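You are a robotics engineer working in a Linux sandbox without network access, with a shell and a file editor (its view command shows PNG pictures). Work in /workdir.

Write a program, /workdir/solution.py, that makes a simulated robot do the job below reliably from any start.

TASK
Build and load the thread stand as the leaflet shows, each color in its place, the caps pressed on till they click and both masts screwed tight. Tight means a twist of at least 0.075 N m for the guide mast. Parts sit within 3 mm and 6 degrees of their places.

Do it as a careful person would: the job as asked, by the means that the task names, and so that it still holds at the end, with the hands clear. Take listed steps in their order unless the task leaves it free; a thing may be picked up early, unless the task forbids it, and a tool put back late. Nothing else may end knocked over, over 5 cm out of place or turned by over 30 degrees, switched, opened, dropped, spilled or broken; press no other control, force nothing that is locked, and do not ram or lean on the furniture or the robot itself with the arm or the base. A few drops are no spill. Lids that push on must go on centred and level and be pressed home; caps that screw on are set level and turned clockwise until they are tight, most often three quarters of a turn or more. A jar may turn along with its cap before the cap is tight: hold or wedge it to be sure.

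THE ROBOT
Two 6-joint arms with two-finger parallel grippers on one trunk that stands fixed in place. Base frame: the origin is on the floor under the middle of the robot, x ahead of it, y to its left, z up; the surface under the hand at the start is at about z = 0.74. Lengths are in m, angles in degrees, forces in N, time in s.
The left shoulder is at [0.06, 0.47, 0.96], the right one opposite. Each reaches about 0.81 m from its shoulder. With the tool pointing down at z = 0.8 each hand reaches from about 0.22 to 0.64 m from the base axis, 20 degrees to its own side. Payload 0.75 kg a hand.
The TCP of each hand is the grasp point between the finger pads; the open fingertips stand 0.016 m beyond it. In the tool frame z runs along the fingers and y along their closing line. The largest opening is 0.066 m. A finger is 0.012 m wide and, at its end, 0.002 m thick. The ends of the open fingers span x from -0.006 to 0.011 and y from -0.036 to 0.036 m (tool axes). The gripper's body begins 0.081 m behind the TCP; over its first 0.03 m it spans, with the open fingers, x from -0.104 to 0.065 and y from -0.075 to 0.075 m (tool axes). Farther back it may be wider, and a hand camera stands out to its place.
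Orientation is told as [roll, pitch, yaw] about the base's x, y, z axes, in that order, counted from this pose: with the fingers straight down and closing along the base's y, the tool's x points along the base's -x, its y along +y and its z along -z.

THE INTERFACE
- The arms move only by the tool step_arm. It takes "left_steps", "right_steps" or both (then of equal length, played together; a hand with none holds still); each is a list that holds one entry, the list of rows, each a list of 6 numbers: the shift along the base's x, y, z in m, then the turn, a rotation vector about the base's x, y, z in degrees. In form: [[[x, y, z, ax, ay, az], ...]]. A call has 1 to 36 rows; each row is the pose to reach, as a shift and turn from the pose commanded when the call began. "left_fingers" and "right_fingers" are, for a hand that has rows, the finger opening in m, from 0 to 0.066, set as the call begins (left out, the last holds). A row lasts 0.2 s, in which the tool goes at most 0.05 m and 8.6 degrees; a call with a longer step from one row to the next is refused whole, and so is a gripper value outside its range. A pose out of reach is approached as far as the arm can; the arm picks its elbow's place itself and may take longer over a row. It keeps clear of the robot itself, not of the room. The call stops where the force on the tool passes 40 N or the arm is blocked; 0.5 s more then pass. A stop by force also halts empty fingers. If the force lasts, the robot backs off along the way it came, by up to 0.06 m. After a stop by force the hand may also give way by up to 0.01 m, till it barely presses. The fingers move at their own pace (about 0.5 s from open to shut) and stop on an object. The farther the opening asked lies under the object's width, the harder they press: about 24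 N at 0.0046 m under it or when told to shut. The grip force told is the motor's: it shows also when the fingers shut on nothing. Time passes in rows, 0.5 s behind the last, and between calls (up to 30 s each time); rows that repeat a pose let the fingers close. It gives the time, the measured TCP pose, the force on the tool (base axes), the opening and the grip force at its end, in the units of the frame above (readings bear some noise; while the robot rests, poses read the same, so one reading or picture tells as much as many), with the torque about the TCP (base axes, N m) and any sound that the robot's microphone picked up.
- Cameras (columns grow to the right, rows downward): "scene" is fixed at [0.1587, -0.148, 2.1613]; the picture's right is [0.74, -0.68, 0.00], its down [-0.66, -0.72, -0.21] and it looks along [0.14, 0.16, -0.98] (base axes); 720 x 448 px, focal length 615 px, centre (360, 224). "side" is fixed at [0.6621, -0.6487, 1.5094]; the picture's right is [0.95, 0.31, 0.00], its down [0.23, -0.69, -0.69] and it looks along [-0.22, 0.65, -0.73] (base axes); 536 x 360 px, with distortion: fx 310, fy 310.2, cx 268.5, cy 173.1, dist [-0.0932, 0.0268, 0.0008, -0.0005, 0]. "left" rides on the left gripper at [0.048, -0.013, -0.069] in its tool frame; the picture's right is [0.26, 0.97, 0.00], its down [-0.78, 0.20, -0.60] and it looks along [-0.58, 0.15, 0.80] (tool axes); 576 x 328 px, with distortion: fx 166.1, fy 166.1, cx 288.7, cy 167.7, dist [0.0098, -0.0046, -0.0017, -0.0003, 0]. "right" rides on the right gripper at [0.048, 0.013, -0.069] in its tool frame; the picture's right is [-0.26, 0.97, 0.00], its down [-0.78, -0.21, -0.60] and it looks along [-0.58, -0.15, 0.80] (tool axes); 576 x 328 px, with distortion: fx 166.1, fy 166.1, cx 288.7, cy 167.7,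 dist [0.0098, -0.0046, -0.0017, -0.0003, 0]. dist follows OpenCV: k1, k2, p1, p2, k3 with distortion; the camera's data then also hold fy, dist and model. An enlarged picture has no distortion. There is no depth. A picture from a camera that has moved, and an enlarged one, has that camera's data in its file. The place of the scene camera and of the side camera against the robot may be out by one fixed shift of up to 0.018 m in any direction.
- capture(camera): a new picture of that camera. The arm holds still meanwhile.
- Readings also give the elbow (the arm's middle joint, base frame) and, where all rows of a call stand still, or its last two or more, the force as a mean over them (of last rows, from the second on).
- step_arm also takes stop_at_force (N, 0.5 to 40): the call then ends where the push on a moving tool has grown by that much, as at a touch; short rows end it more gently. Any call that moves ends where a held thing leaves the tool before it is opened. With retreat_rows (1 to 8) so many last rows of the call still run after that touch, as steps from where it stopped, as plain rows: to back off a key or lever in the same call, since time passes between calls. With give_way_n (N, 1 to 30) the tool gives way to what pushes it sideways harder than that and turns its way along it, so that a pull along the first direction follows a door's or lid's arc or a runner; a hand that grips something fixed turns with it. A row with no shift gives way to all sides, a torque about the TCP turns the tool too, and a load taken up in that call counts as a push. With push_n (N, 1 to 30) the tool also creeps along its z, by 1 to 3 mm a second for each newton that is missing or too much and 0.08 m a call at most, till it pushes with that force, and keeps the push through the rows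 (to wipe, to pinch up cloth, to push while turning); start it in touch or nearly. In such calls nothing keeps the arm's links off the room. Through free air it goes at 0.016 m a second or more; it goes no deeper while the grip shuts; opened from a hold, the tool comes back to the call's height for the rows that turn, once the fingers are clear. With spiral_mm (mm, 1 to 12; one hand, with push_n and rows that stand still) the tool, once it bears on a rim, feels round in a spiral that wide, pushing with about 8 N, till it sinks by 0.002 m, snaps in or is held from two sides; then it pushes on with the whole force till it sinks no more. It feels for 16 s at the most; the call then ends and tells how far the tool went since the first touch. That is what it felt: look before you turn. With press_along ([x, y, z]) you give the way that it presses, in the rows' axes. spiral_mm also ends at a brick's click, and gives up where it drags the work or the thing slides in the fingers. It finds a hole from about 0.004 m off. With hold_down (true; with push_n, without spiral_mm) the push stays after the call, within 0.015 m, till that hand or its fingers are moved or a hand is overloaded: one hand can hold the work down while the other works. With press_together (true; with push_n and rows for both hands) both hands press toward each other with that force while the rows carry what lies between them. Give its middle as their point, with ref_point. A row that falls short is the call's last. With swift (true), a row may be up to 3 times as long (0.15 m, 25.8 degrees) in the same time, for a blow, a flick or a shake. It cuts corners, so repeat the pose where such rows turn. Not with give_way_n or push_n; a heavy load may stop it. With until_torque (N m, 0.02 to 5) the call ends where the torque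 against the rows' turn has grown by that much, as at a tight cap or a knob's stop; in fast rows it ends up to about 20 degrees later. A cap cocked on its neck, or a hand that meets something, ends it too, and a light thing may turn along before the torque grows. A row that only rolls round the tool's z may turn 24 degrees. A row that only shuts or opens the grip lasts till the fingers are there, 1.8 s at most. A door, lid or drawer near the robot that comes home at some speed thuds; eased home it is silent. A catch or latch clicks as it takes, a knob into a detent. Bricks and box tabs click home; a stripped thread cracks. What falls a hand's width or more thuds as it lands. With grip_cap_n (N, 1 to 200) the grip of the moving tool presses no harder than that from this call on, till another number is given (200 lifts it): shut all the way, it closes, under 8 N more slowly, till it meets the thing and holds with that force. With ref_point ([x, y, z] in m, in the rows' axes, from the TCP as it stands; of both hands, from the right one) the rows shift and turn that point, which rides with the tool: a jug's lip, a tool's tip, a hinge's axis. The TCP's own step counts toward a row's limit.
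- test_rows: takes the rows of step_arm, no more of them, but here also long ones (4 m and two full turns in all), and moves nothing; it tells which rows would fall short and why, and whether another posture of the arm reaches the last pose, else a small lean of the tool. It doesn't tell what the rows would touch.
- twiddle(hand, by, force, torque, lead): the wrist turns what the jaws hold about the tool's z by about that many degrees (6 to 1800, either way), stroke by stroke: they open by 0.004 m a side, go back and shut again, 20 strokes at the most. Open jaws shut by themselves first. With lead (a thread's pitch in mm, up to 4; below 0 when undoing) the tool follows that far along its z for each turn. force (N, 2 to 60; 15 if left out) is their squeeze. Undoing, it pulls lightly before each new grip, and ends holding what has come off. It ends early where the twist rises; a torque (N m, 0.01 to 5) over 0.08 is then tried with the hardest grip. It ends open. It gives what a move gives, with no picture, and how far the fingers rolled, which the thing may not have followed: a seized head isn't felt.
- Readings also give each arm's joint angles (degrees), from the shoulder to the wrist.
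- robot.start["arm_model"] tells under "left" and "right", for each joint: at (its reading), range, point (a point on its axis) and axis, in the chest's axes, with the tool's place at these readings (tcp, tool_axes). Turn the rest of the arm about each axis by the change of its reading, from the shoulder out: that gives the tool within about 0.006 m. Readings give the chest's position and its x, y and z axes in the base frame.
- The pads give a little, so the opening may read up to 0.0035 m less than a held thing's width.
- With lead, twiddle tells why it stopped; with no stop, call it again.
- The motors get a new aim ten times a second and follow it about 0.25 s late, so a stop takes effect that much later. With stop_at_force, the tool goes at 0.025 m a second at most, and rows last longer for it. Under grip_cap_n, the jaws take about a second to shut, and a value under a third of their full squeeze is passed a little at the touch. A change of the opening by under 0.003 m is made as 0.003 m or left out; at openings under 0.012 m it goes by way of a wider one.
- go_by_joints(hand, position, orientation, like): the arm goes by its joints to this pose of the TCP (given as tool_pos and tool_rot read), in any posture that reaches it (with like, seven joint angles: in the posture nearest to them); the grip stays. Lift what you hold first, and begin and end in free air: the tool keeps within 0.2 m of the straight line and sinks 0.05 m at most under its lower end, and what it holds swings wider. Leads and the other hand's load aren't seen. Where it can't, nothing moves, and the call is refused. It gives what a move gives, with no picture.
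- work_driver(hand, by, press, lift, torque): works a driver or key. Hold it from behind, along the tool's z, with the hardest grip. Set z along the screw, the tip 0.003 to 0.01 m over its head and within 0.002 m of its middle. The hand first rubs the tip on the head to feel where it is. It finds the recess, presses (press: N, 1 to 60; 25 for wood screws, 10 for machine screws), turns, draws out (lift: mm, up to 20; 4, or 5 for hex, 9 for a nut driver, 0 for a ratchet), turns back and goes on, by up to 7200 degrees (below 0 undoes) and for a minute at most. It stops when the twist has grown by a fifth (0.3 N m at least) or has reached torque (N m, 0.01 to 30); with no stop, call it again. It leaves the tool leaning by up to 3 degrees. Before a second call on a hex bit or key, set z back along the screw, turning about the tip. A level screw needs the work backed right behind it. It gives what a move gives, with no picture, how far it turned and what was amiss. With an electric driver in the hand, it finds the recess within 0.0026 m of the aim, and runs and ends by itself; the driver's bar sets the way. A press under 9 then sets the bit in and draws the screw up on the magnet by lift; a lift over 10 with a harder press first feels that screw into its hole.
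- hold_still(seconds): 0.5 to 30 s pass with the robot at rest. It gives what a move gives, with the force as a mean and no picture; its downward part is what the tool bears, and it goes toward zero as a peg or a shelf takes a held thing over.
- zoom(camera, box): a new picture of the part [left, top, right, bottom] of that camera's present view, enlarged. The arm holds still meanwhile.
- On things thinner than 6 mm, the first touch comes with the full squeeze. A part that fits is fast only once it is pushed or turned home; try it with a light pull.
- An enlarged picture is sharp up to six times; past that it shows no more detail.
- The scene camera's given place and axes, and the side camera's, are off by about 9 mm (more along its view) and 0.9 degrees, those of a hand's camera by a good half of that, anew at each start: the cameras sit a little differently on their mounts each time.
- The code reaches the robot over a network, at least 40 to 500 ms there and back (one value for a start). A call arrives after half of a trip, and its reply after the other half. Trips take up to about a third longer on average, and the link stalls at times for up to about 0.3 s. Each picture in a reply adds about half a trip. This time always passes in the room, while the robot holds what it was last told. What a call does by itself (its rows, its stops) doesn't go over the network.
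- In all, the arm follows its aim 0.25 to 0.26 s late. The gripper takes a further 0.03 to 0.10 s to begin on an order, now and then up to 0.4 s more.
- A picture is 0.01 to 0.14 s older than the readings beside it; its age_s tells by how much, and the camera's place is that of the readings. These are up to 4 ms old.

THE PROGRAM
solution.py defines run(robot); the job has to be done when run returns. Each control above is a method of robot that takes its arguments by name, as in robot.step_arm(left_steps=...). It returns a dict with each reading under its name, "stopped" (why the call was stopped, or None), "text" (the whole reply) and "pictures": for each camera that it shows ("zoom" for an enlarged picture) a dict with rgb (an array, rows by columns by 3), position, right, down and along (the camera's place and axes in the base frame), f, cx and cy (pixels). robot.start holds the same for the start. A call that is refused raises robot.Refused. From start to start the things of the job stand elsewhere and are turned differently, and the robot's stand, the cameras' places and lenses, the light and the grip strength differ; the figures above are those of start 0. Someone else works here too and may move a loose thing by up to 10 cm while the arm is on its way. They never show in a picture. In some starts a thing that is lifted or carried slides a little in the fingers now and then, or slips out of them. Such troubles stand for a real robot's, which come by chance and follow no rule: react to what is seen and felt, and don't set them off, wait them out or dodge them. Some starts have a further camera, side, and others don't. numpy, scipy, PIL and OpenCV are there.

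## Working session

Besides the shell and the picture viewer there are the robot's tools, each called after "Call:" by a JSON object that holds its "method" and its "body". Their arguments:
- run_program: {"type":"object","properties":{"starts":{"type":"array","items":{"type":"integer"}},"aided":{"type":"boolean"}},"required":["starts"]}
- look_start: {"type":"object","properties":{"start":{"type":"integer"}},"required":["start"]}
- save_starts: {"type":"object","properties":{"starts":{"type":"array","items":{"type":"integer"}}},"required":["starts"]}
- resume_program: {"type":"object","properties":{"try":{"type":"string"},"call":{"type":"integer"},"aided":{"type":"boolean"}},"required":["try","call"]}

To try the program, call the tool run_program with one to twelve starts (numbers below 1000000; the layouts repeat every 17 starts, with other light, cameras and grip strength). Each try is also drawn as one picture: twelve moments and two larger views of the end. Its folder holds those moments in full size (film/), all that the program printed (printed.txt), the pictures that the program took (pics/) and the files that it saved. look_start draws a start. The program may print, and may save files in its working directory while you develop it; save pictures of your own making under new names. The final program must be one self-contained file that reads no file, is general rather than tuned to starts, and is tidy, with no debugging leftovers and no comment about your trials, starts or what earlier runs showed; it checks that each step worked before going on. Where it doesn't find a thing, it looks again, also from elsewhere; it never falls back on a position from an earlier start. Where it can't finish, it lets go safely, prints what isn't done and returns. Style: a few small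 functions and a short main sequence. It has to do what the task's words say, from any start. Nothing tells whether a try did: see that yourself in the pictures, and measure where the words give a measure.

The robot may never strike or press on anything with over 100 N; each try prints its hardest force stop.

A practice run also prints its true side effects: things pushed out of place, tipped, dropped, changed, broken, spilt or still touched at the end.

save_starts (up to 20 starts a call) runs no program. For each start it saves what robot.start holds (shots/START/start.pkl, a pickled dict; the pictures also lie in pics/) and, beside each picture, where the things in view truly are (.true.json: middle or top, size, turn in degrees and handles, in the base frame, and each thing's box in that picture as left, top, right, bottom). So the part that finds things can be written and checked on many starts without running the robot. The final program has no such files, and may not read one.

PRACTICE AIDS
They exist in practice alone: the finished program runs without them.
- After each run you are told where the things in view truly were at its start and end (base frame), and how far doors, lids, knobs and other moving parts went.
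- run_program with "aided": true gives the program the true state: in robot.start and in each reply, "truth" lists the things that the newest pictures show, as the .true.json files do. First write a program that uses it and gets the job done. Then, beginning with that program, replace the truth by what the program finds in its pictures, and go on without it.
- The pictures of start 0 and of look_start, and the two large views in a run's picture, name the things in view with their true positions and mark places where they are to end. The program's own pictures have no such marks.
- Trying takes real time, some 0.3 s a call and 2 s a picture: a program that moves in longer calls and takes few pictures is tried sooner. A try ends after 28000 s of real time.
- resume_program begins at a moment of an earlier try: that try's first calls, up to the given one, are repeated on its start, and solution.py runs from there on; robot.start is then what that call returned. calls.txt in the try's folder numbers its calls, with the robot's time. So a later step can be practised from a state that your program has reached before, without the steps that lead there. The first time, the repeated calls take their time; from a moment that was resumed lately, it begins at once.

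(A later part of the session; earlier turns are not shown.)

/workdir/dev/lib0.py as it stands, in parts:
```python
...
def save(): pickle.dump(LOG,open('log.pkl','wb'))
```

```bash
cd /workdir; d=$(ls -d runs/* | tail -1); echo $d; ls $d $d/pics; cat $d/printed.txt | cut -c1-600; head -5 $d/calls.txt
```

```text
runs/003_start0
runs/003_start0:
calls.txt
film
film.png
log.pkl
pics
printed.txt
solution.py

runs/003_start0/pics:
000_left.json
000_left.png
000_right.json
000_right.png
000_scene.json
000_scene.png
000_side.json
000_side.png
003_left.json
003_left.png
004_zoom.json
004_zoom.png
005_zoom.json
005_zoom.png
006_zoom.json
006_zoom.png
009_left.json
009_left.png
011_left.json
011_left.png
014_right.json
014_right.png
062_right.json
062_right.png
064_right.json
064_right.png
066_right.json
066_right.png
068_right.json
068_right.png
 t 2.4 [0.3489, -0.3499, 1.0014] [0.0, 0.8, 0.0] F [10.9, 3.9, 3.4] T [-0.16, 0.22, 0.01] w 0.0659 0.0 q [22.4, -7.1, 0.0, 109.4, 0.3, 78.5, 22.3] None [] dt 1.3
clock: 2.4
left_tool_pos: [0.3371, 0.1102, 1.0181]
left_tool_rot: [0.6, 0.4, 0.0]
left_ft_force: [5.7, -5.0, 3.5]
left_torque: [0.16, 0.25, -0.03]
left_width: 0.0659
left_gripper_force: 0.0
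left_joint angles: [52.4, 19.6, 0.0, 71.2, 0.0, 89.9, 52.3]
left_elbow: [0.1559, 0.3458, 1.2231]
right_tool_pos: [0.3489, -0.3499, 1.0014]
right_tool_rot: [0.0, 0.8, 0.0]
right_ft_force: [10.9, 3.9, 3.4]
right_torque: [-0.16, 0.22, 0.01]
right_width: 0.0659
right_gripper_force: 0.0
right_joint angles: [22.4, -7.1, 0.0, 109.4, 0.3, 78.5, 22.3]
right_elbow: [0.081, -0.4621, 1.265]
right joints allow a turn about the tool's z of: [150.0, -190.0]
chest position: [-0.0001, -0.0001, 0.96]
chest axes: [[1.0, 0.0, 0.0], [0.0, 1.0, 0.0], [0.0, 0.0, 1.0]]
 t 4.3 [0.518, 0.1051, 0.9923] [0.0, -9.3, -0.4] F [-5.2, 3.5, -0.9] T [-0.17, -0.11, -0.06] w 0.0659 0.1 q [40.6, 55.4, 0.0, 13.4, -6.2, 104.0, 38.3] None [] dt 1.1
taken dict_keys(['stopped', 'text', 'taken', 'truth', 'pictures']) 0.4925422668457031
2.88 times; it has an f, cx and cy of its own dict_keys(['stopped', 'text', '2.88 times; it has an f, cx and cy of its own', 'truth', 'pictures']) 0.4650084972381592
2.86 times; it has an f, cx and cy of its own dict_keys(['stopped', 'text', '2.86 times; it has an f, cx and cy of its own', 'truth', 'pictures']) 0.4699559211730957
2.86 times; it has an f, cx and cy of its own dict_keys(['stopped', 'text', '2.86 times; it has an f, cx and cy of its own', 'truth', 'pictures']) 0.459611177444458
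 t 6.5 [0.4738, 0.0638, 0.8871] [-0.1, -0.8, 0.5] F [4.5, -4.0, 4.2] T [0.25, 0.16, -0.06] w 0.0659 0.1 q [44.6, 54.0, 0.0, 36.3, -0.4, 89.1, 45.0] None [] dt 1.0
 t 9.8 [0.4, 0.3956, 0.8761] [-0.2, 1.4, -0.4] F [10.7, -3.8, -1.0] T [0.13, 0.29, -0.02] w 0.0659 0.1 q [12.1, 9.1, 0.0, 115.7, 0.6, 56.6, 11.3] None [] dt 1.7
 t 12.2 [0.4984, -0.2133, 0.8833] [0.6, -0.6, 0.3] F [-13.3, -8.8, -2.3] T [0.2, -0.21, 0.02] w 0.0659 0.0 q [30.3, 34.6, 0.0, 73.0, 0.2, 71.7, 29.9] None [] dt 1.3
 t 13.3 [0.5005, -0.2092, 0.8785] [-0.2, -0.1, -0.3] F [-14.0, -8.1, -1.1] T [0.2, -0.2, 0.02] w 0.0659 0.0 q [30.7, 36.2, 0.0, 70.9, -0.2, 72.9, 31.0] None [] dt 0.5
 t 14.3 [0.5003, -0.2087, 0.879] [-0.1, 0.0, 0.2] F [-12.8, -6.9, -0.6] T [0.06, -0.23, -0.03] w 0.0659 0.0 q [30.7, 36.3, 0.0, 70.8, 0.0, 73.0, 30.5] None [] dt 0.5
 t 15.3 [0.5005, -0.2087, 0.879] [0.0, 0.0, 0.2] F [-0.2, 0.3, 1.2] T [-0.09, 0.02, -0.01] w 0.0659 0.0 q [30.7, 36.3, 0.0, 70.8, 0.0, 73.0, 30.5] None [] dt 0.5
0.001 t 16.2 [0.5006, -0.2087, 0.88] [-0.1, 0.0, 0.2] F [-13.5, -7.2, -1.8] T [0.1, -0.26, 0.03] w 0.0659 0.1 q [30.7, 36.3, 0.0, 70.6, 0.0, 73.3, 30.4] None [] dt 0.5
0.001 t 17.2 [0.5009, -0.2087, 0.8802] [0.0, 0.0, 0.2] F [-12.9, -6.8, -1.6] T [0.1, -0.28, 0.0] w 0.0659 0.0 q [30.7, 36.3, 0.0, 70.5, 0.0, 73.3, 30.4] None [] dt 0.5
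0.001 t 18.2 [0.5021, -0.2089, 0.8808] [0.0, -0.1, 0.2] F [-14.8, -8.1, -1.2] T [0.08, -0.24, 0.01] w 0.0659 0.1 q [30.6, 36.4, 0.0, 70.2, 0.0, 73.4, 30.3] None [] dt 0.5
0.001 t 19.2 [0.5026, -0.2087, 0.8803] [0.0, 0.0, 0.2] F [-14.5, -6.5, -2.3] T [0.04, -0.25, 0.01] w 0.0659 0.1 q [30.6, 36.6, 0.0, 70.0, 0.0, 73.4, 30.3] None [] dt 0.6
-0.001 t 20.3 [0.5029, -0.2087, 0.8802] [0.0, 0.0, 0.2] F [-5.8, -2.9, 0.6] T [0.02, -0.08, 0.03] w 0.0659 0.0 q [30.6, 36.6, 0.0, 69.9, 0.0, 73.5, 30.3] None [] dt 0.6
-0.001 t 21.3 [0.503, -0.2089, 0.8801] [0.0, 0.0, 0.2] F [-7.3, -4.0, -0.2] T [0.03, -0.12, 0.03] w 0.0659 0.0 q [30.5, 36.6, 0.0, 69.9, 0.0, 73.5, 30.2] None [] dt 0.5
-0.001 t 22.3 [0.503, -0.2089, 0.8799] [0.0, 0.0, 0.2] F [3.2, 0.0, 2.1] T [-0.12, 0.13, 0.03] w 0.0659 0.0 q [30.5, 36.6, 0.0, 69.9, 0.0, 73.5, 30.2] None [] dt 0.5
-0.001 t 23.3 [0.5024, -0.2089, 0.8789] [-0.1, 0.1, 0.2] F [6.7, 4.3, 3.3] T [-0.2, 0.19, 0.0] w 0.0659 0.0 q [30.5, 36.6, 0.0, 70.1, 0.0, 73.4, 30.2] None [] dt 0.5
-0.001 t 24.2 [0.5022, -0.2089, 0.8786] [-0.1, 0.1, 0.2] F [5.4, 4.0, 1.8] T [-0.1, 0.1, 0.05] w 0.0659 0.1 q [30.5, 36.6, 0.0, 70.2, 0.0, 73.4, 30.2] None [] dt 0.6
-0.001 t 25.2 [0.5009, -0.209, 0.8771] [-0.2, 0.3, 0.2] F [7.9, 3.8, 2.0] T [-0.18, 0.2, 0.09] w 0.0659 0.0 q [30.6, 36.6, 0.0, 70.5, 0.0, 73.2, 30.4] None [] dt 0.5
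-0.001 t 26.2 [0.4995, -0.209, 0.8751] [-0.2, 0.4, 0.2] F [8.6, 4.6, 2.4] T [-0.13, 0.21, 0.05] w 0.0659 0.0 q [30.7, 36.6, 0.0, 70.9, 0.0, 73.0, 30.4] None [] dt 0.5
-0.001 t 27.2 [0.4979, -0.2094, 0.8729] [-0.4, 0.6, 0.2] F [9.5, 5.6, 1.0] T [-0.12, 0.21, 0.03] w 0.0659 0.1 q [30.7, 36.6, 0.0, 71.3, 0.0, 72.8, 30.5] None [] dt 0.5
0.001 t 28.2 [0.4974, -0.2086, 0.8726] [-0.4, 0.6, 0.2] F [4.8, 3.1, 0.2] T [-0.07, 0.09, 0.03] w 0.0659 0.0 q [30.9, 36.6, 0.0, 71.3, 0.0, 72.8, 30.6] None [] dt 0.5
0.001 t 29.1 [0.4973, -0.2086, 0.8726] [-0.4, 0.6, 0.2] F [4.7, 1.7, 0.0] T [-0.06, 0.06, 0.02] w 0.0659 0.1 q [30.9, 36.6, 0.0, 71.4, 0.0, 72.8, 30.6] None [] dt 0.5
0.001 t 30.1 [0.4965, -0.2078, 0.8727] [-0.4, 0.6, 0.2] F [6.2, 3.6, 0.2] T [-0.09, 0.12, 0.03] w 0.0659 0.1 q [31.0, 36.6, 0.0, 71.4, 0.0, 72.8, 30.8] None [] dt 0.6
0.001 t 31.1 [0.4957, -0.2064, 0.8728] [-0.4, 0.6, 0.2] F [-0.4, -0.7, -0.2] T [-0.03, -0.05, 0.04] w 0.0659 0.1 q [31.2, 36.6, 0.0, 71.4, 0.0, 72.8, 30.9] None [] dt 0.5
-0.001 t 32.0 [0.4957, -0.2063, 0.8728] [-0.4, 0.6, 0.2] F [1.3, 0.4, 0.5] T [-0.06, 0.0, 0.01] w 0.0659 0.1 q [31.2, 36.6, 0.0, 71.4, 0.0, 72.8, 30.9] None [] dt 0.5
-0.001 t 33.0 [0.4957, -0.2063, 0.8728] [-0.4, 0.6, 0.2] F [5.1, 4.3, 1.0] T [-0.08, 0.13, 0.0] w 0.0659 0.1 q [31.2, 36.6, 0.0, 71.4, 0.0, 72.8, 30.9] None [] dt 0.5
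-0.001 t 34.0 [0.4953, -0.2067, 0.8722] [-0.4, 0.7, 0.2] F [8.9, 5.1, 0.6] T [-0.1, 0.13, -0.02] w 0.0659 0.1 q [31.2, 36.6, 0.0, 71.5, 0.0, 72.8, 30.9] None [] dt 0.5
-0.001 t 35.0 [0.4956, -0.2074, 0.8724] [-0.4, 0.8, 0.2] F [6.7, 3.8, 0.2] T [-0.09, 0.1, -0.03] w 0.0659 0.0 q [31.1, 36.6, 0.0, 71.6, 0.0, 72.8, 30.8] None [] dt 0.7
-0.001 t 36.0 [0.4952, -0.2081, 0.8714] [-0.5, 0.8, 0.2] F [10.6, 6.7, 1.5] T [-0.16, 0.18, 0.02] w 0.0659 0.0 q [31.0, 36.6, 0.0, 71.8, 0.0, 72.7, 30.8] None [] dt 0.5
-0.001 t 36.9 [0.4954, -0.2097, 0.87] [-0.5, 0.9, 0.0] F [10.9, 6.6, 0.0] T [-0.14, 0.24, 0.04] w 0.0659 0.1 q [30.9, 36.6, 0.0, 72.1, 0.0, 72.4, 30.8] None [] dt 0.5
-0.001 t 37.9 [0.4953, -0.2114, 0.869] [-0.6, 1.0, -0.1] F [12.9, 7.3, -0.4] T [-0.18, 0.16, 0.01] w 0.0659 0.0 q [30.7, 36.5, 0.0, 72.3, 0.0, 72.3, 30.8] None [] dt 0.5
-0.001 t 38.9 [0.4959, -0.2128, 0.8691] [-0.6, 1.0, -0.3] F [12.2, 6.2, 0.6] T [-0.19, 0.17, -0.04] w 0.0659 0.1 q [30.5, 36.5, 0.0, 72.3, 0.0, 72.3, 30.8] None [] dt 0.5
0.001 t 39.8 [0.4959, -0.2129, 0.8691] [-0.6, 1.0, -0.3] F [5.2, 4.0, -0.6] T [-0.01, -0.02, 0.02] w 0.0659 0.1 q [30.5, 36.5, 0.0, 72.4, 0.0, 72.3, 30.8] None [] dt 0.5
0.001 t 40.8 [0.4958, -0.2129, 0.8692] [-0.6, 1.0, -0.3] F [6.2, 3.6, -2.0] T [0.05, -0.11, -0.01] w 0.0659 0.0 q [30.5, 36.5, 0.0, 72.4, 0.1, 72.3, 30.8] None [] dt 0.5
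0.001 t 41.8 [0.4956, -0.213, 0.8694] [-0.6, 1.0, -0.3] F [5.2, 3.6, -3.0] T [0.08, -0.26, -0.01] w 0.0659 0.1 q [30.5, 36.4, 0.0, 72.4, 0.1, 72.4, 30.8] None [] dt 0.7
0.001 t 42.8 [0.4956, -0.213, 0.8696] [-0.6, 1.0, -0.3] F [6.1, 2.4, -3.0] T [0.13, -0.26, 0.03] w 0.0659 0.1 q [30.5, 36.4, 0.0, 72.4, 0.1, 72.4, 30.8] None [] dt 0.5
-0.001 t 43.7 [0.4954, -0.2129, 0.8694] [-0.6, 1.0, -0.3] F [7.5, 5.3, -1.2] T [0.02, -0.05, 0.0] w 0.0659 0.1 q [30.5, 36.4, 0.0, 72.4, 0.1, 72.4, 30.8] None [] dt 0.5
-0.001 t 44.7 [0.4953, -0.2129, 0.8695] [-0.6, 1.0, -0.3] F [8.2, 4.7, -1.3] T [-0.1, 0.08, 0.02] w 0.0659 0.1 q [30.5, 36.4, 0.0, 72.4, 0.1, 72.4, 30.8] None [] dt 0.5
-0.001 t 45.7 [0.4953, -0.213, 0.8695] [-0.6, 1.0, -0.3] F [10.0, 5.9, 0.1] T [-0.17, 0.18, 0.01] w 0.0659 0.0 q [30.5, 36.4, 0.0, 72.5, 0.1, 72.4, 30.8] None [] dt 0.5
-0.001 t 46.6 [0.4952, -0.213, 0.8695] [-0.6, 1.0, -0.3] F [9.4, 5.3, -0.9] T [-0.16, 0.2, 0.02] w 0.0659 0.1 q [30.5, 36.3, 0.0, 72.5, 0.1, 72.4, 30.8] None [] dt 0.5
-0.001 t 47.6 [0.4956, -0.2128, 0.8691] [-0.5, 0.9, -0.3] F [7.8, 5.0, -0.1] T [-0.17, 0.21, 0.02] w 0.0659 0.1 q [30.5, 36.3, 0.0, 72.6, 0.1, 72.1, 30.8] None [] dt 0.7
-0.001 t 48.6 [0.4955, -0.2128, 0.8691] [-0.5, 0.9, -0.3] F [7.6, 4.0, -0.1] T [-0.14, 0.2, 0.02] w 0.0659 0.1 q [30.5, 36.3, 0.0, 72.6, 0.1, 72.1, 30.8] None [] dt 0.5
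-0.001 t 49.5 [0.4959, -0.2126, 0.869] [-0.4, 0.7, -0.3] F [8.5, 4.9, 0.6] T [-0.2, 0.25, 0.03] w 0.0659 0.0 q [30.5, 36.3, 0.0, 72.7, 0.1, 71.9, 30.8] None [] dt 0.5
-0.001 t 50.5 [0.4958, -0.2129, 0.8688] [-0.4, 0.8, -0.3] F [10.4, 6.7, 1.8] T [-0.12, 0.23, 0.04] w 0.0659 0.0 q [30.5, 36.3, 0.0, 72.8, 0.1, 71.8, 30.8] None [] dt 0.5
0.04 t 52.1 [0.4955, -0.2132, 0.8673] [-0.4, 0.7, -0.3] F [9.9, 6.4, 0.5] T [-0.12, 0.2, 0.02] w 0.0402 0.1 q [30.5, 36.3, 0.0, 73.1, 0.1, 71.5, 30.8] None [] dt 0.8
0.02 t 53.8 [0.4954, -0.2133, 0.8674] [-0.4, 0.7, -0.3] F [6.3, 4.1, -0.3] T [-0.1, 0.1, 0.01] w 0.0199 0.2 q [30.5, 36.2, 0.0, 73.2, 0.1, 71.4, 30.8] None [] dt 0.8
0.008 t 55.2 [0.4953, -0.2133, 0.8674] [-0.4, 0.7, -0.3] F [6.8, 4.4, -0.4] T [-0.07, 0.07, 0.03] w 0.0082 0.0 q [30.5, 36.2, 0.0, 73.2, 0.1, 71.4, 30.8] None [] dt 0.7
0 t 56.9 [0.4952, -0.2134, 0.8675] [-0.4, 0.7, -0.3] F [7.0, 3.4, -0.8] T [-0.09, 0.08, -0.01] w 0.0 19.2 q [30.5, 36.2, 0.0, 73.2, 0.1, 71.4, 30.8] None [] dt 0.8
1 2.4 s step_arm
2 4.3 s step_arm
3 4.4 s capture
4 4.5 s zoom
5 4.6 s zoom
```

View /workdir/runs/003_start0/pics/006_zoom.png

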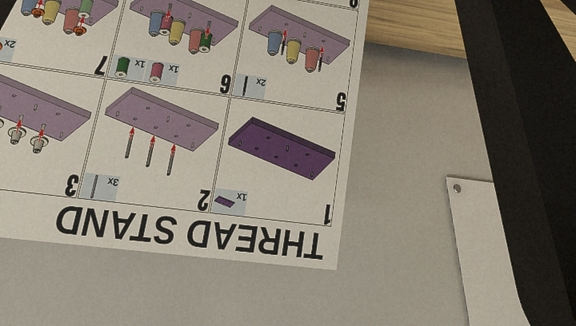

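```bash
cd /workdir; cat > dev/mont.py <<'EOF'
import sys
from PIL import Image
# mont.py out cols scale files...
out,cols,scale=sys.argv[1],int(sys.argv[2]),float(sys.argv[3])
ims=[Image.open(f).convert('RGB') for f in sys.argv[4:]]
ims=[i.resize((int(i.width*scale),int(i.height*scale)),Image.LANCZOS) for i in ims]
w=max(i.width for i in ims);h=max(i.height for i in ims)
rows=(len(ims)+cols-1)//cols
M=Image.new('RGB',(w*cols,h*rows))
for k,i in enumerate(ims): M.paste(i,((k%cols)*w,(k//cols)*h))
M.save(out)
EOF
p=runs/003_start0/pics; python3 dev/mont.py /tmp/a.png 2 1 $p/003_left.png $p/009_left.png $p/011_left.png $p/014_right.png $p/062_right.png $p/064_right.png $p/066_right.png $p/068_right.png
```

```text
(no output)
```

View /tmp/a.png

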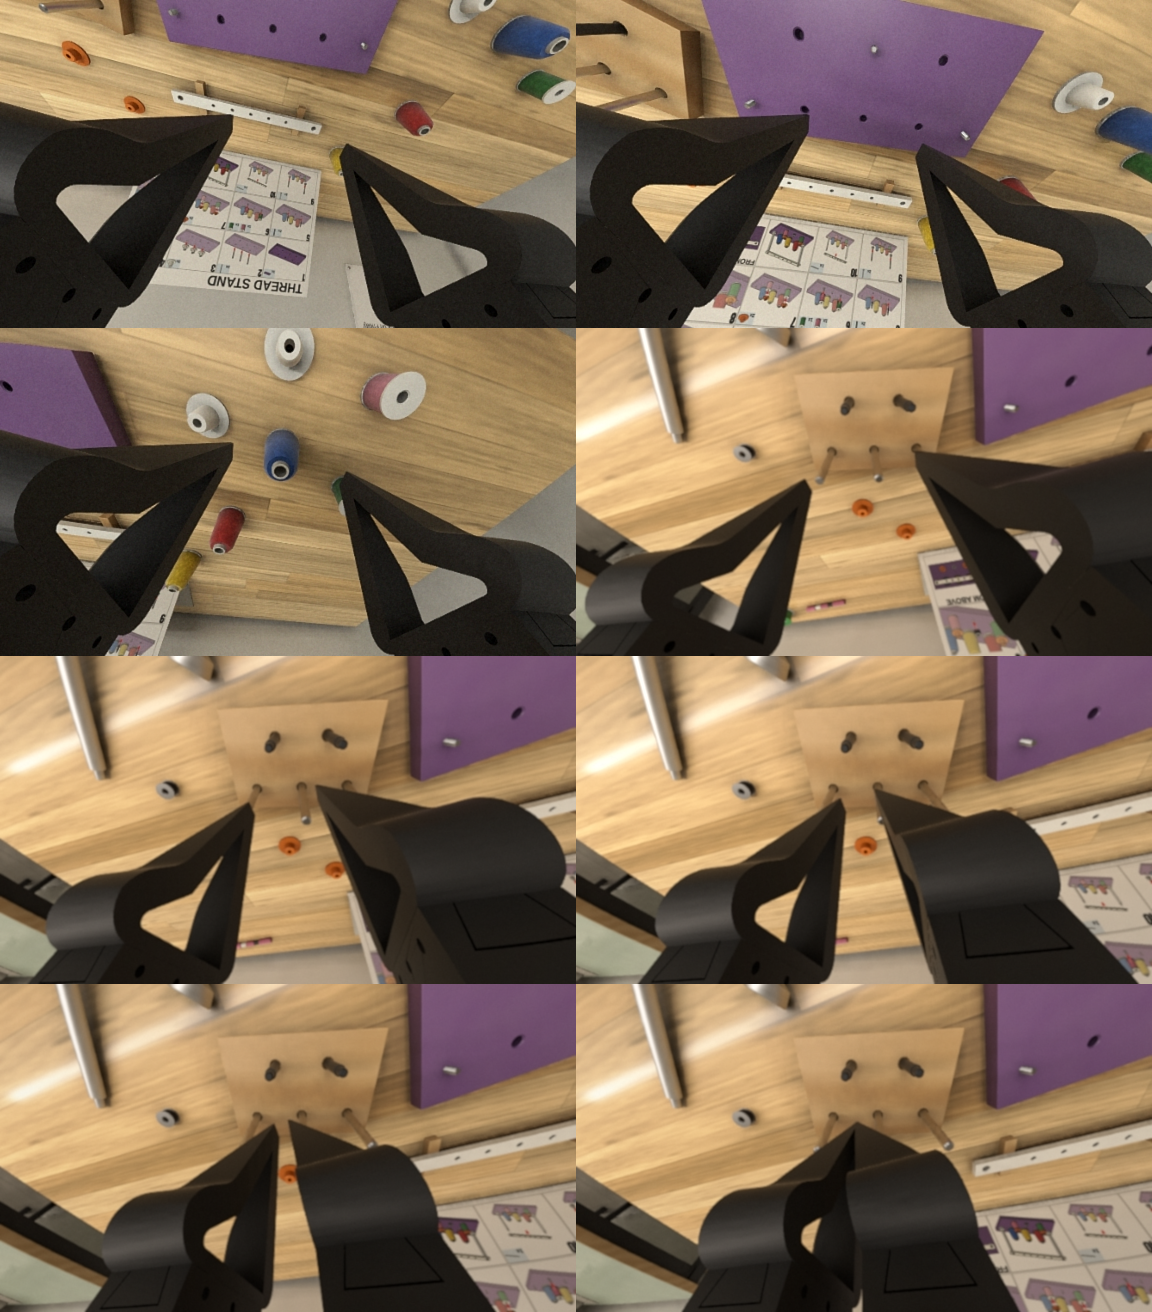

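```bash
cd /workdir; cat > /tmp/m.py <<'EOF'
import pickle, numpy as np, json
for i in range(17):
    T={}
    for c in ['scene','side','left','right']:
        for t in json.load(open(f'shots/{i}/pics/000_{c}.true.json'))['things']:
            T[(t['name'],tuple(t['centre']))]=t
    L=np.array([.06,.47]);R=np.array([.06,-.47])
    s=f'{i:2d} '
    by={}
    for (n,c),t in T.items(): by.setdefault(n,[]).append(t)
    b=by['thread stand base'][0]; g=by['thread guide'][0]
    s+=f"base {b['centre']} {b['yaw']} dL {np.linalg.norm(b['centre'][:2]-L):.2f} dR {np.linalg.norm(b['centre'][:2]-R):.2f} guide {g['centre'][:2]} {g['yaw']} dL {np.linalg.norm(g['centre'][:2]-L):.2f} dR {np.linalg.norm(g['centre'][:2]-R):.2f} n={len(T)}"
    print(s)
    s='    '
    for n,S in [('cone seat',L),('thread cone',L),('thread reel',L),('cone pin',R),('spool pin',R),('wound bobbin',R)]:
        s+=n.split()[-1]+' '+' '.join('%.2f'%np.linalg.norm(t['centre'][:2]-S) for t in by.get(n,[]))+' | '
    print(s, [k for k in by if k not in ('cone seat','thread cone','thread reel','cone pin','spool pin','wound bobbin','thread stand base','thread guide')])
s=pickle.load(open(f'shots/0/start.pkl','rb'))
for h in ['left','right']:
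    m=s['arm_model'][h]; P=np.array(m['point']); 
    print(np.linalg.norm(P[3]-P[1]), np.linalg.norm(P[5]-P[3]), np.linalg.norm(P[5]-m['tcp']), np.degrees(np.arctan2(np.linalg.norm((P[3]-P[1])[:2]),(P[3]-P[1])[2])), np.degrees(np.arctan2(np.linalg.norm((P[5]-P[3])[:2]),(P[5]-P[3])[2])), m['at'])
for i in range(17):
    s=pickle.load(open(f'shots/{i}/start.pkl','rb'))
    print(i,[(k,v['rgb'].shape,round(v['f']),v.get('dist')) for k,v in s['pictures'].items() if k in('left',)], np.round(s['pictures']['side']['position'],2))
EOF
python3 /tmp/m.py
```

```text
 0 base [0.468, 0.061, 0.759] -84.0 dL 0.58 dR 0.67 guide [0.64, 0.045] -89.0 dL 0.72 dR 0.78 n=16
    seat 0.39 0.49 0.29 | cone 0.52 0.67 0.37 | reel 0.41 0.29 | pin 0.57 0.53 0.50 | pin 0.51 0.48 | bobbin 0.43 |  []
 1 base [0.468, -0.067, 0.759] -86.0 dL 0.67 dR 0.57 guide [0.604, -0.097] -87.0 dL 0.79 dR 0.66 n=16
    seat 0.60 0.49 0.30 | cone 0.60 0.42 0.86 | reel 0.45 0.54 | pin 0.51 0.49 0.47 | pin 0.45 0.43 | bobbin 0.36 |  []
 2 base [0.465, 0.05, 0.759] -90.0 dL 0.58 dR 0.66 guide [0.602, -0.007] -86.0 dL 0.72 dR 0.71 n=16
    seat 0.31 0.37 0.36 | cone 0.61 0.53 0.43 | reel 0.37 0.44 | pin 0.53 0.51 0.48 | pin 0.48 0.45 | bobbin 0.58 |  []
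 3 base [0.473, -0.047, 0.759] -90.0 dL 0.66 dR 0.59 guide [0.616, -0.02] -78.0 dL 0.74 dR 0.72 n=16
    seat 0.44 0.35 0.34 | cone 0.57 0.55 0.40 | reel 0.49 0.42 | pin 0.48 0.46 0.44 | pin 0.42 0.40 | bobbin 0.28 |  []
 4 base [0.475, -0.008, 0.759] 89.0 dL 0.63 dR 0.62 guide [0.617, -0.019] -80.0 dL 0.74 dR 0.72 n=16
    seat 0.65 0.50 0.36 | cone 0.29 0.50 0.37 | reel 0.53 0.60 | pin 0.50 0.48 0.46 | pin 0.45 0.42 | bobbin 0.67 |  []
 5 base [0.47, -0.112, 0.759] -90.0 dL 0.71 dR 0.54 guide [0.616, -0.084] -105.0 dL 0.78 dR 0.68 n=16
    seat 0.46 0.38 0.53 | cone 0.69 0.53 0.55 | reel 0.28 0.61 | pin 0.45 0.44 0.43 | pin 0.39 0.38 | bobbin 0.64 |  []
 6 base [0.471, -0.091, 0.759] -87.0 dL 0.70 dR 0.56 guide [0.604, -0.09] -91.0 dL 0.78 dR 0.66 n=16
    seat 0.41 0.51 0.44 | cone 0.74 0.55 0.32 | reel 0.67 0.71 | pin 0.42 0.42 0.42 | pin 0.37 0.37 | bobbin 0.41 |  []
 7 base [0.47, 0.038, 0.759] -96.0 dL 0.60 dR 0.65 guide [0.641, -0.033] -100.0 dL 0.77 dR 0.73 n=16
    seat 0.57 0.35 0.29 | cone 0.48 0.39 0.51 | reel 0.70 0.61 | pin 0.56 0.54 0.53 | pin 0.51 0.49 | bobbin 0.40 |  []
 8 base [0.475, -0.112, 0.759] -89.0 dL 0.71 dR 0.55 guide [0.598, -0.085] -92.0 dL 0.77 dR 0.66 n=16
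    seat 0.49 0.36 0.44 | cone 0.62 0.51 0.32 | reel 0.53 0.59 | pin 0.47 0.46 0.45 | pin 0.42 0.40 | bobbin 0.40 |  []
 9 base [0.476, -0.072, 0.759] -93.0 dL 0.68 dR 0.58 guide [0.62, -0.111] -94.0 dL 0.81 dR 0.67 n=16
    seat 0.46 0.33 0.60 | cone 0.53 0.31 0.44 | reel 0.38 0.42 | pin 0.48 0.46 0.45 | pin 0.43 0.41 | bobbin 0.33 |  []
10 base [0.461, -0.058, 0.759] -91.0 dL 0.66 dR 0.57 guide [0.605, -0.05] -90.0 dL 0.75 dR 0.69 n=16
    seat 0.40 0.50 0.41 | cone 0.32 0.50 0.30 | reel 0.57 0.47 | pin 0.44 0.43 0.42 | pin 0.39 0.37 | bobbin 0.61 |  []
11 base [0.478, -0.012, 0.759] -89.0 dL 0.64 dR 0.62 guide [0.614, 0.035] -94.0 dL 0.70 dR 0.75 n=16
    seat 0.30 0.49 0.40 | cone 0.36 0.46 0.47 | reel 0.57 0.53 | pin 0.45 0.42 0.39 | pin 0.40 0.36 | bobbin 0.36 |  []
12 base [0.476, 0.023, 0.759] -91.0 dL 0.61 dR 0.65 guide [0.604, -0.007] -91.0 dL 0.72 dR 0.71 n=16
    seat 0.57 0.27 0.58 | cone 0.41 0.35 0.57 | reel 0.30 0.71 | pin 0.52 0.49 0.47 | pin 0.46 0.44 | bobbin 0.33 |  []
13 base [0.519, -0.019, 0.759] -91.0 dL 0.67 dR 0.64 guide [0.647, -0.118] -86.0 dL 0.83 dR 0.68 n=16
    seat 0.48 0.34 0.45 | cone 0.49 0.36 0.57 | reel 0.70 0.59 | pin 0.43 0.40 0.38 | pin 0.37 0.34 | bobbin 0.34 |  []
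14 base [0.509, -0.17, 0.759] -86.0 dL 0.78 dR 0.54 guide [0.697, -0.132] -99.0 dL 0.88 dR 0.72 n=16
    seat 0.59 0.56 0.48 | cone 0.58 0.66 0.38 | reel 0.72 0.45 | pin 0.50 0.49 0.49 | pin 0.45 0.44 | bobbin 0.60 |  []
15 base [0.465, -0.05, 0.759] -90.0 dL 0.66 dR 0.58 guide [0.621, -0.044] -92.0 dL 0.76 dR 0.70 n=16
    seat 0.68 0.54 0.65 | cone 0.39 0.53 0.52 | reel 0.40 0.33 | pin 0.46 0.45 0.45 | pin 0.41 0.40 | bobbin 0.45 |  []
16 base [0.525, -0.12, 0.759] -91.0 dL 0.75 dR 0.58 guide [0.66, -0.068] -86.0 dL 0.81 dR 0.72 n=16
    seat 0.35 0.44 0.46 | cone 0.62 0.53 0.52 | reel 0.52 0.72 | pin 0.51 0.50 0.50 | pin 0.45 0.45 | bobbin 0.36 |  []
0.30587456579454264 0.30001321637554573 0.1997211556145217 30.88549070288036 90.80213177887263 [52.4, 19.66, 0.0, 71.13, 0.1, 90.05, 52.32]
0.3058165953639534 0.2999768991105815 0.19971527232537825 27.48483459464631 96.93111569119286 [51.77, 16.26, 0.0, 80.68, -0.05, 83.79, 51.65]
0 [('left', (328, 576, 3), 166, array([ 0.0098, -0.0046, -0.0017, -0.0003,  0.    ]))] [ 0.66 -0.65  1.51]
1 [('left', (328, 576, 3), 166, array([ 0.0098, -0.0046, -0.0017, -0.0003,  0.    ]))] [ 0.26 -0.61  1.7 ]
2 [('left', (328, 576, 3), 166, array([ 0.0098, -0.0046, -0.0017, -0.0003,  0.    ]))] [ 0.11 -0.54  1.63]
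3 [('left', (328, 576, 3), 166, array([ 0.0098, -0.0046, -0.0017, -0.0003,  0.    ]))] [ 0.38 -0.66  1.66]
4 [('left', (328, 576, 3), 166, array([ 0.0098, -0.0046, -0.0017, -0.0003,  0.    ]))] [ 0.66 -0.75  1.97]
5 [('left', (328, 576, 3), 166, array([ 0.0098, -0.0046, -0.0017, -0.0003,  0.    ]))] [ 0.36 -0.63  1.62]
6 [('left', (328, 576, 3), 166, array([ 0.0098, -0.0046, -0.0017, -0.0003,  0.    ]))] [ 0.43 -0.63  1.64]
7 [('left', (328, 576, 3), 166, array([ 0.0098, -0.0046, -0.0017, -0.0003,  0.    ]))] [-0.02 -0.62  2.02]
8 [('left', (328, 576, 3), 166, array([ 0.0098, -0.0046, -0.0017, -0.0003,  0.    ]))] [-0.37 -1.05  2.15]
9 [('left', (328, 576, 3), 166, array([ 0.0098, -0.0046, -0.0017, -0.0003,  0.    ]))] [0.39 0.58 1.6 ]
10 [('left', (328, 576, 3), 166, array([ 0.0098, -0.0046, -0.0017, -0.0003,  0.    ]))] [ 0.85 -0.56  1.49]
11 [('left', (328, 576, 3), 166, array([ 0.0098, -0.0046, -0.0017, -0.0003,  0.    ]))] [ 0.9  -0.67  1.41]
12 [('left', (328, 576, 3), 166, array([ 0.0098, -0.0046, -0.0017, -0.0003,  0.    ]))] [ 0.88 -0.68  1.43]
13 [('left', (328, 576, 3), 166, array([ 0.0098, -0.0046, -0.0017, -0.0003,  0.    ]))] [0.08 0.66 1.87]
14 [('left', (328, 576, 3), 166, array([ 0.0098, -0.0046, -0.0017, -0.0003,  0.    ]))] [ 0.32 -1.1   1.75]
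15 [('left', (328, 576, 3), 166, array([ 0.0098, -0.0046, -0.0017, -0.0003,  0.    ]))] [ 0.6  -0.93  1.75]
16 [('left', (328, 576, 3), 166, array([ 0.0098, -0.0046, -0.0017, -0.0003,  0.    ]))] [ 0.46 -0.87  1.43]
```

```bash
cd /workdir; cat > /tmp/m.py <<'EOF'
import pickle, numpy as np, json, cv2
for i in range(17):
    s=pickle.load(open(f'shots/{i}/start.pkl','rb'))
    o=f'{i:2d} '
    for c in ['scene','left','right']:
        g=cv2.cvtColor(s['pictures'][c]['rgb'],cv2.COLOR_RGB2GRAY).astype(np.float32)
        gx=np.hypot(cv2.Sobel(g,-1,1,0),cv2.Sobel(g,-1,0,1))/8
        g2=cv2.GaussianBlur(g,(0,0),1.5); gy=np.hypot(cv2.Sobel(g2,-1,1,0),cv2.Sobel(g2,-1,0,1))/8
        m=gy>np.percentile(gy,99)
        lap=cv2.Laplacian(g,-1)
        o+=f'{c} sharp {np.mean(gx[m]/gy[m]):.2f} noise {np.median(abs(lap)):.1f} mean {np.round(s["pictures"][c]["rgb"].mean((0,1)))} | '
    print(o)
EOF
python3 /tmp/m.py
```

```text
 0 scene sharp 1.87 noise 7.0 mean [121. 112.  94.] | left sharp 1.80 noise 5.0 mean [117. 102.  82.] | right sharp 1.50 noise 2.0 mean [125. 106.  83.] | 
 1 scene sharp 1.87 noise 9.0 mean [131. 114.  88.] | left sharp 1.56 noise 3.0 mean [113.  98.  78.] | right sharp 1.75 noise 3.0 mean [124. 108.  89.] | 
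 2 scene sharp 2.30 noise 5.0 mean [161. 142. 112.] | left sharp 1.82 noise 6.0 mean [123. 106.  84.] | right sharp 1.69 noise 5.0 mean [124. 113.  93.] | 
 3 scene sharp 2.08 noise 5.0 mean [147. 128. 103.] | left sharp 1.49 noise 5.0 mean [123. 110.  88.] | right sharp 1.81 noise 4.0 mean [115. 108.  88.] | 
 4 scene sharp 1.76 noise 3.0 mean [145. 132. 118.] | left sharp 1.61 noise 3.0 mean [110.  96.  78.] | right sharp 1.68 noise 5.0 mean [146. 137. 116.] | 
 5 scene sharp 2.16 noise 9.0 mean [150. 129.  95.] | left sharp 1.66 noise 3.0 mean [122. 104.  78.] | right sharp 1.74 noise 4.0 mean [124. 109.  83.] | 
 6 scene sharp 2.10 noise 7.0 mean [181. 168. 140.] | left sharp 1.86 noise 5.0 mean [135. 118.  96.] | right sharp 1.77 noise 4.0 mean [157. 140. 116.] | 
 7 scene sharp 2.04 noise 6.0 mean [133. 116.  99.] | left sharp 1.76 noise 5.0 mean [111. 107.  93.] | right sharp 1.47 noise 4.0 mean [130. 111.  93.] | 
 8 scene sharp 1.90 noise 8.0 mean [144. 130. 101.] | left sharp 1.82 noise 4.0 mean [138. 118.  91.] | right sharp 1.55 noise 5.0 mean [137. 127. 105.] | 
 9 scene sharp 1.81 noise 5.0 mean [166. 147. 120.] | left sharp 1.45 noise 2.0 mean [122. 112.  93.] | right sharp 1.68 noise 3.0 mean [120. 107.  91.] | 
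10 scene sharp 1.91 noise 6.0 mean [172. 133.  99.] | left sharp 1.59 noise 3.0 mean [127. 103.  83.] | right sharp 1.56 noise 3.0 mean [156. 146. 127.] | 
11 scene sharp 1.73 noise 6.0 mean [151. 133. 104.] | left sharp 1.83 noise 5.0 mean [133. 110.  84.] | right sharp 1.64 noise 4.0 mean [135. 121. 100.] | 
12 scene sharp 1.84 noise 4.0 mean [150. 134. 108.] | left sharp 1.68 noise 6.0 mean [124.  99.  75.] | right sharp 1.64 noise 3.0 mean [131. 116.  96.] | 
13 scene sharp 1.74 noise 3.0 mean [122. 108.  87.] | left sharp 1.74 noise 4.0 mean [156. 138. 110.] | right sharp 1.62 noise 2.0 mean [107.  92.  73.] | 
14 scene sharp 1.94 noise 4.0 mean [144. 130. 107.] | left sharp 1.60 noise 5.0 mean [124. 106.  82.] | right sharp 1.74 noise 5.0 mean [124. 111.  91.] | 
15 scene sharp 1.85 noise 6.0 mean [180. 160. 133.] | left sharp 1.69 noise 3.0 mean [134. 120.  98.] | right sharp 1.89 noise 4.0 mean [147. 132. 107.] | 
16 scene sharp 1.84 noise 4.0 mean [122. 107.  85.] | left sharp 1.86 noise 3.0 mean [122. 105.  83.] | right sharp 1.86 noise 5.0 mean [140. 122.  95.] | 
```

```bash
cd /workdir; cat > dev/lib0.py <<'EOF'
import numpy as np, pickle, time, cv2
from scipy.spatial.transform import Rotation as Rot
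R0=np.diag([-1.,1,-1])
def rpy(r,p,y): return Rot.from_euler('xyz',[r,p,y],degrees=True).as_matrix()@R0
def rx(a): c,s=np.cos(a),np.sin(a); return np.array([[1,0,0],[0,c,-s],[0,s,c]])
def ry(a): c,s=np.cos(a),np.sin(a); return np.array([[c,0,s],[0,1,0],[-s,0,c]])
def rz(a): c,s=np.cos(a),np.sin(a); return np.array([[c,-s,0],[s,c,0],[0,0,1]])
SH={'left':np.array([.06,.47,.96]),'right':np.array([.06,-.47,.96])}
RT=np.array([[0,0,1.],[0,1,0],[-1,0,0]])
LW=0.1997
D=np.pi/180
def fk(h,q):
    A=rz(q[0])@ry(q[1]); e=SH[h]+A@[.06,0,.3]
    A=A@ry(q[2]-np.pi/2); w=e+A[:,0]*.3
    R=A@rx(q[3])@ry(q[4])@rx(q[5])@RT
    return w+LW*R[:,2],R
def ik(h,p,R):
    w=p-LW*R[:,2]-SH[h]; a=np.arctan2(w[1],w[0]); r=np.hypot(w[0],w[1]); d=np.linalg.norm(w)
    L1=np.hypot(.06,.3); o=np.arctan2(.06,.3)
    c=(d*d-L1*L1-.09)/(2*L1*.3)
    if abs(c)>1: return None
    b=np.arccos(c); q2=np.arctan2(r,w[2])-np.arctan2(.3*np.sin(b),L1+.3*np.cos(b))-o; q3=b+o
    M=(rz(a)@ry(q2+q3-np.pi/2)).T@R@RT.T
    q5=np.arccos(np.clip(M[0,0],-1,1)); q4=np.arctan2(M[1,0],-M[2,0]); q6=np.arctan2(M[0,1],M[0,2])
    return np.array([a,q2,q3,q4,q5,q6])
def qread(h,r):
    q=np.array(r[h+'_joint angles'])[[0,1,3,4,5,6]]*D
    return q*([-1,1,1,-1,1,-1] if h=='left' else 1)
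def aim(az,tilt,roll=0):
    "tool leaning by tilt from straight down toward azimuth az"
    return rz(az*D)@ry(-tilt*D)@R0@rz(roll*D)
def azim(h,p): return np.degrees(np.arctan2(p[1]-SH[h][1],p[0]-SH[h][0]))
LOG=[]
class B:
    def __init__(s,robot):
        s.r=robot; s.last=robot.start; s.n=0
        s.cmd={h:s.pose(h) for h in SH}
    def call(s,name,**k):
        t=time.time()
        r=getattr(s.r,name)(**k); s.n+=1
        if 'left_tool_pos' in r: s.last=r
        s.dt=time.time()-t
        LOG.append(dict(name=name,k=k,r=r,cmd=dict(s.cmd),last={a:b for a,b in s.last.items() if a not in('pictures',)}))
        return r
    def pose(s,h):
        return np.array(s.last[h+'_tool_pos']), rpy(*s.last[h+'_tool_rot'])
    def path(s,h,poses,fingers=None,**k):
        while poses:
            part,poses=poses[:36],poses[36:]
            p0,Rc=s.cmd[h]
            rows=[[float(x) for x in np.r_[p-p0,Rot.from_matrix(R@Rc.T).as_rotvec(degrees=True)]] for p,R in part]
            k[h+'_steps']=[rows]
            if fingers is not None: k[h+'_fingers']=fingers
            s.cmd[h]=part[-1]
            r=s.call('step_arm',**k)
        return r
    def move(s,h,p,R=None,fingers=None,step=0.035,astep=7.5,hold=1,**k):
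        p0,Rc=s.cmd[h]
        R=Rc if R is None else R
        p=np.array(p,float)
        assert ik(h,p,R) is not None, ('unreachable',p)
        d=p-p0; rv=Rot.from_matrix(R@Rc.T).as_rotvec()
        n=int(max(1,np.ceil(np.linalg.norm(d)/step),np.ceil(np.linalg.norm(rv)/D/astep)))
        ts=[min(1,(i+1)/n) for i in range(n+hold)]
        return s.path(h,[(p0+d*t,Rot.from_rotvec(rv*t).as_matrix()@Rc) for t in ts],fingers,**k)
    def jmove(s,h,p,R,fingers=None,hold=1):
        q0=ik(h,*s.cmd[h]); q1=ik(h,np.array(p,float),R)
        assert q1 is not None, ('unreachable',p)
        for n in range(1,100):
            P=[fk(h,q0+(q1-q0)*i/n) for i in range(n+1)]
            if all(np.linalg.norm(a[0]-b[0])<0.04 and Rot.from_matrix(a[1]@b[1].T).magnitude()<8*D for a,b in zip(P,P[1:])): break
        return s.path(h,P[1:]+[P[-1]]*hold,fingers)
    def rel(s,h,d,**k): return s.move(h,s.cmd[h][0]+d,**k)
    def show(s,h,tag=''):
        r=s.last
        print(tag,'#%d'%s.n,'t',r['clock'],r[h+'_tool_pos'],r[h+'_tool_rot'],'F',r[h+'_ft_force'],'T',r[h+'_torque'],'w',r[h+'_width'],r[h+'_gripper_force'],r['stopped'])
    def cap(s,c): return s.call('capture',camera=c)['pictures'][c]
    def zoom(s,c,full,P,times):
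        u,v=proj(full,P)[0]; H,W=full['rgb'].shape[:2]
        w,hh=W/times/2,H/times/2
        u=np.clip(u,w,W-w); v=np.clip(v,hh,H-hh)
        return s.call('zoom',camera=c,box=[int(u-w),int(v-hh),int(u+w),int(v+hh)])['pictures']['zoom']
def proj(pic,P):
    d=np.atleast_2d(P)-pic['position']; z=d@pic['along']
    return np.c_[pic['cx']+pic['f']*(d@pic['right'])/z, pic['cy']+pic['f']*(d@pic['down'])/z]
def save(): pickle.dump(LOG,open('log.pkl','wb'))
EOF
cat dev/lib0.py > solution.py; cat >> solution.py <<'EOF'
def run(robot):
    b=B(robot)
    for h in SH: print(np.round(ik(h,*b.pose(h))/D,2), np.round(qread(h,b.last)/D,2))
    T=robot.start['truth']
    b.jmove('right',[0.25,-0.6,1.0],aim(-35,0)); b.jmove('left',[0.25,0.6,1.0],aim(35,0))
    sc=b.cap('scene')
    for P in [[.465,.05,.76],[.465,.12,.76],[.465,-.02,.76],[.6,.07,.76],[.6,-.08,.76],[.49,-.21,.77]]:
        b.zoom('scene',sc,P,6)
    for u,v in [(395,30),(450,55),(500,90),(375,80),(425,105),(470,140)]:
        b.call('zoom',camera='scene',box=[u-60,max(0,v-37),u+60,max(0,v-37)+75])
    base=np.array([.465,.05,.76])
    rng=np.random.default_rng(0)
    for h in ['left','right']:
        for i in range(24):
            while True:
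                az=azim(h,base)+rng.uniform(-35,35); tilt=rng.uniform(-10,45); roll=rng.uniform(-50,50)
                R=aim(az,tilt,roll)
                v=R@[-.58,0,.8]
                p=base+rng.uniform(-.06,.06,3)*[1,1,0]-R@[.048,0,-.069]
                vv=R@[-.1,0,1]
                p=p-vv*rng.uniform(.17,.26)
                q=ik(h,p,R)
                if q is not None and p[2]>0.85 and q[1]<65*D and q[2]>25*D and q[4]>20*D and q[4]<110*D: break
            b.jmove(h,p,R,hold=2); b.show(h)
            pic=b.cap(h)
            b.zoom(h,pic,base,2)
        b.jmove(h,[0.25,0.6*(1 if h=='left' else -1),1.0],aim(35*(1 if h=='left' else -1),0))
    save()
EOF
```

```text
(no output)
```

Call:
{"method": "run_program", "body": {"starts": [2], "aided": true}}

```text
start 2: the program ran to its end; ended at 152 s after 161 calls; force stops 0; side effects: none; picture: runs/004_start2/film.png
truly, at the start (base frame, m): thread stand base middle [0.465, 0.05, 0.759], turned -90.0 degrees; cone pin middle [0.5, -0.17, 0.791], turned -90.0 degrees; cone seat middle [0.321, 0.301, 0.756], turned 116.0 degrees; thread cone middle [0.62, 0.218, 0.775], turned -53.0 degrees; cone pin middle [0.5, -0.22, 0.791], turned -90.0 degrees; cone seat middle [0.418, 0.387, 0.756], turned 137.0 degrees; thread cone middle [0.592, 0.506, 0.775], turned -158.0 degrees; cone pin middle [0.5, -0.27, 0.791], turned -90.0 degrees; cone seat middle [0.407, 0.547, 0.756], turned -123.0 degrees; thread cone middle [0.45, 0.292, 0.775], turned -114.0 degrees; spool pin middle [0.45, -0.195, 0.784], turned -90.0 degrees; thread reel middle [0.318, 0.201, 0.765], turned 161.0 degrees; spool pin middle [0.45, -0.245, 0.784], turned -90.0 degrees; thread reel middle [0.305, 0.106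, 0.765], turned 148.0 degrees; wound bobbin middle [0.594, -0.255, 0.746], turned -88.0 degrees; thread guide middle [0.602, -0.007, 0.756], turned -86.0 degrees
truly, at the end (base frame, m): thread stand base middle [0.465, 0.05, 0.759], turned -90.0 degrees; cone pin middle [0.5, -0.17, 0.791], turned -90.0 degrees; cone seat middle [0.321, 0.301, 0.756], turned 116.0 degrees; thread cone middle [0.62, 0.218, 0.775], turned -53.0 degrees; cone pin middle [0.5, -0.22, 0.791], turned -90.0 degrees; cone seat middle [0.418, 0.387, 0.756], turned 137.0 degrees; thread cone middle [0.592, 0.506, 0.775], turned -158.0 degrees; cone pin middle [0.5, -0.27, 0.791], turned -90.0 degrees; cone seat middle [0.407, 0.547, 0.756], turned -123.0 degrees; thread cone middle [0.45, 0.292, 0.775], turned -114.0 degrees; spool pin middle [0.45, -0.195, 0.784], turned -90.0 degrees; thread reel middle [0.318, 0.201, 0.765], turned 161.0 degrees; spool pin middle [0.45, -0.245, 0.784], turned -90.0 degrees; thread reel middle [0.305, 0.106, 0.765], turned 148.0 degrees; wound bobbin middle [0.594, -0.255, 0.746], turned -88.0 degrees; thread guide middle [0.602, -0.007, 0.756], turned -86.0 degrees
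 0.066 0.0 None
 #98 t 96.2 [0.4437, 0.0393, 0.8784] [22.3, -22.8, 6.7] F [-7.1, -10.3, 1.2] T [-0.14, 0.14, 0.02] w 0.066 0.0 None
 #101 t 100.0 [0.4219, -0.027, 0.8772] [-10.8, -15.6, 112.8] F [7.7, 9.4, -3.6] T [0.1, -0.21, -0.02] w 0.066 0.1 None
 #104 t 102.9 [0.3771, 0.0773, 0.8969] [-11.3, -27.1, 51.5] F [-6.9, -15.6, -0.2] T [0.24, -0.04, 0.11] w 0.066 0.0 None
 #107 t 105.5 [0.448, -0.0424, 0.9022] [-6.7, -17.3, 101.1] F [8.9, 9.5, -2.4] T [0.1, -0.2, -0.09] w 0.066 0.2 None
 #110 t 107.2 [0.3918, 0.008, 0.9197] [-13.2, -16.0, 106.9] F [10.8, 12.8, 0.4] T [-0.17, 0.21, 0.02] w 0.066 0.0 None
 #113 t 110.4 [0.4053, 0.0058, 0.8614] [23.7, -31.2, 27.0] F [8.5, 8.7, -3.7] T [-0.18, 0.15, 0.17] w 0.066 0.0 None
 #116 t 113.0 [0.3899, 0.0561, 0.9248] [-19.7, -29.2, 73.9] F [-5.3, -12.1, -1.3] T [0.24, -0.07, 0.1] w 0.066 0.0 None
 #119 t 115.5 [0.4696, 0.0238, 0.8751] [28.4, -35.7, 15.0] F [1.1, 2.0, 3.8] T [-0.21, 0.1, 0.11] w 0.066 0.0 None
 #122 t 118.1 [0.4253, -0.0118, 0.905] [0.8, -16.9, 71.7] F [2.1, 2.9, -2.4] T [0.02, -0.04, -0.04] w 0.066 0.1 None
 #125 t 121.4 [0.4031, 0.0397, 0.8638] [13.6, -40.1, 9.4] F [5.4, 10.5, -2.0] T [-0.18, 0.08, -0.17] w 0.066 0.0 None
 #128 t 123.2 [0.4444, -0.0236, 0.8774] [10.9, -20.3, 0.6] F [0.2, 0.8, -5.8] T [0.19, -0.16, 0.0] w 0.066 0.0 None
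 #131 t 127.0 [0.4272, 0.0295, 0.9096] [-2.6, -11.0, 95.4] F [-1.2, -1.4, 1.4] T [-0.04, -0.02, -0.05] w 0.066 0.0 None
 #134 t 130.1 [0.4436, -0.0016, 0.8871] [7.3, -21.7, 23.3] F [10.7, 12.8, -2.3] T [-0.13, 0.19, -0.03] w 0.066 0.2 None
 #137 t 131.9 [0.3911, 0.029, 0.8912] [10.4, -32.3, 34.8] F [7.7, 11.8, -2.4] T [-0.18, 0.15, -0.03] w 0.066 0.1 None
 #140 t 134.4 [0.4663, 0.0047, 0.9256] [-6.1, -22.7, 89.4] F [-13.1, -12.1, -2.3] T [0.1, -0.2, -0.07] w 0.066 0.0 None
 #143 t 136.2 [0.4394, 0.0151, 0.8456] [-9.9, -34.2, 92.8] F [11.0, 10.3, -3.7] T [-0.18, 0.18, 0.16] w 0.066 0.1 None
 #146 t 139.2 [0.4807, 0.0142, 0.8848] [4.3, -29.9, 29.3] F [-8.7, -12.2, -1.0] T [0.22, -0.08, 0.03] w 0.066 0.0 None
 #149 t 141.1 [0.4631, 0.0014, 0.8825] [-9.4, -21.0, 58.4] F [-0.8, -0.4, -4.8] T [0.16, -0.15, 0.0] w 0.066 0.1 None
 #152 t 142.9 [0.3854, 0.0311, 0.8586] [-24.6, -20.0, 81.6] F [6.8, 13.4, -3.7] T [-0.18, 0.12, -0.1] w 0.066 0.1 None
 #155 t 144.7 [0.4626, -0.0221, 0.8911] [-7.3, -25.1, 71.3] F [6.1, 7.3, -3.0] T [-0.22, 0.14, -0.03] w 0.066 0.0 None
 #158 t 146.6 [0.4748, -0.018, 0.8644] [9.7, -24.5, 44.1] F [-8.4, -9.1, 0.8] T [0.04, -0.18, 0.03] w 0.066 0.1 None
```

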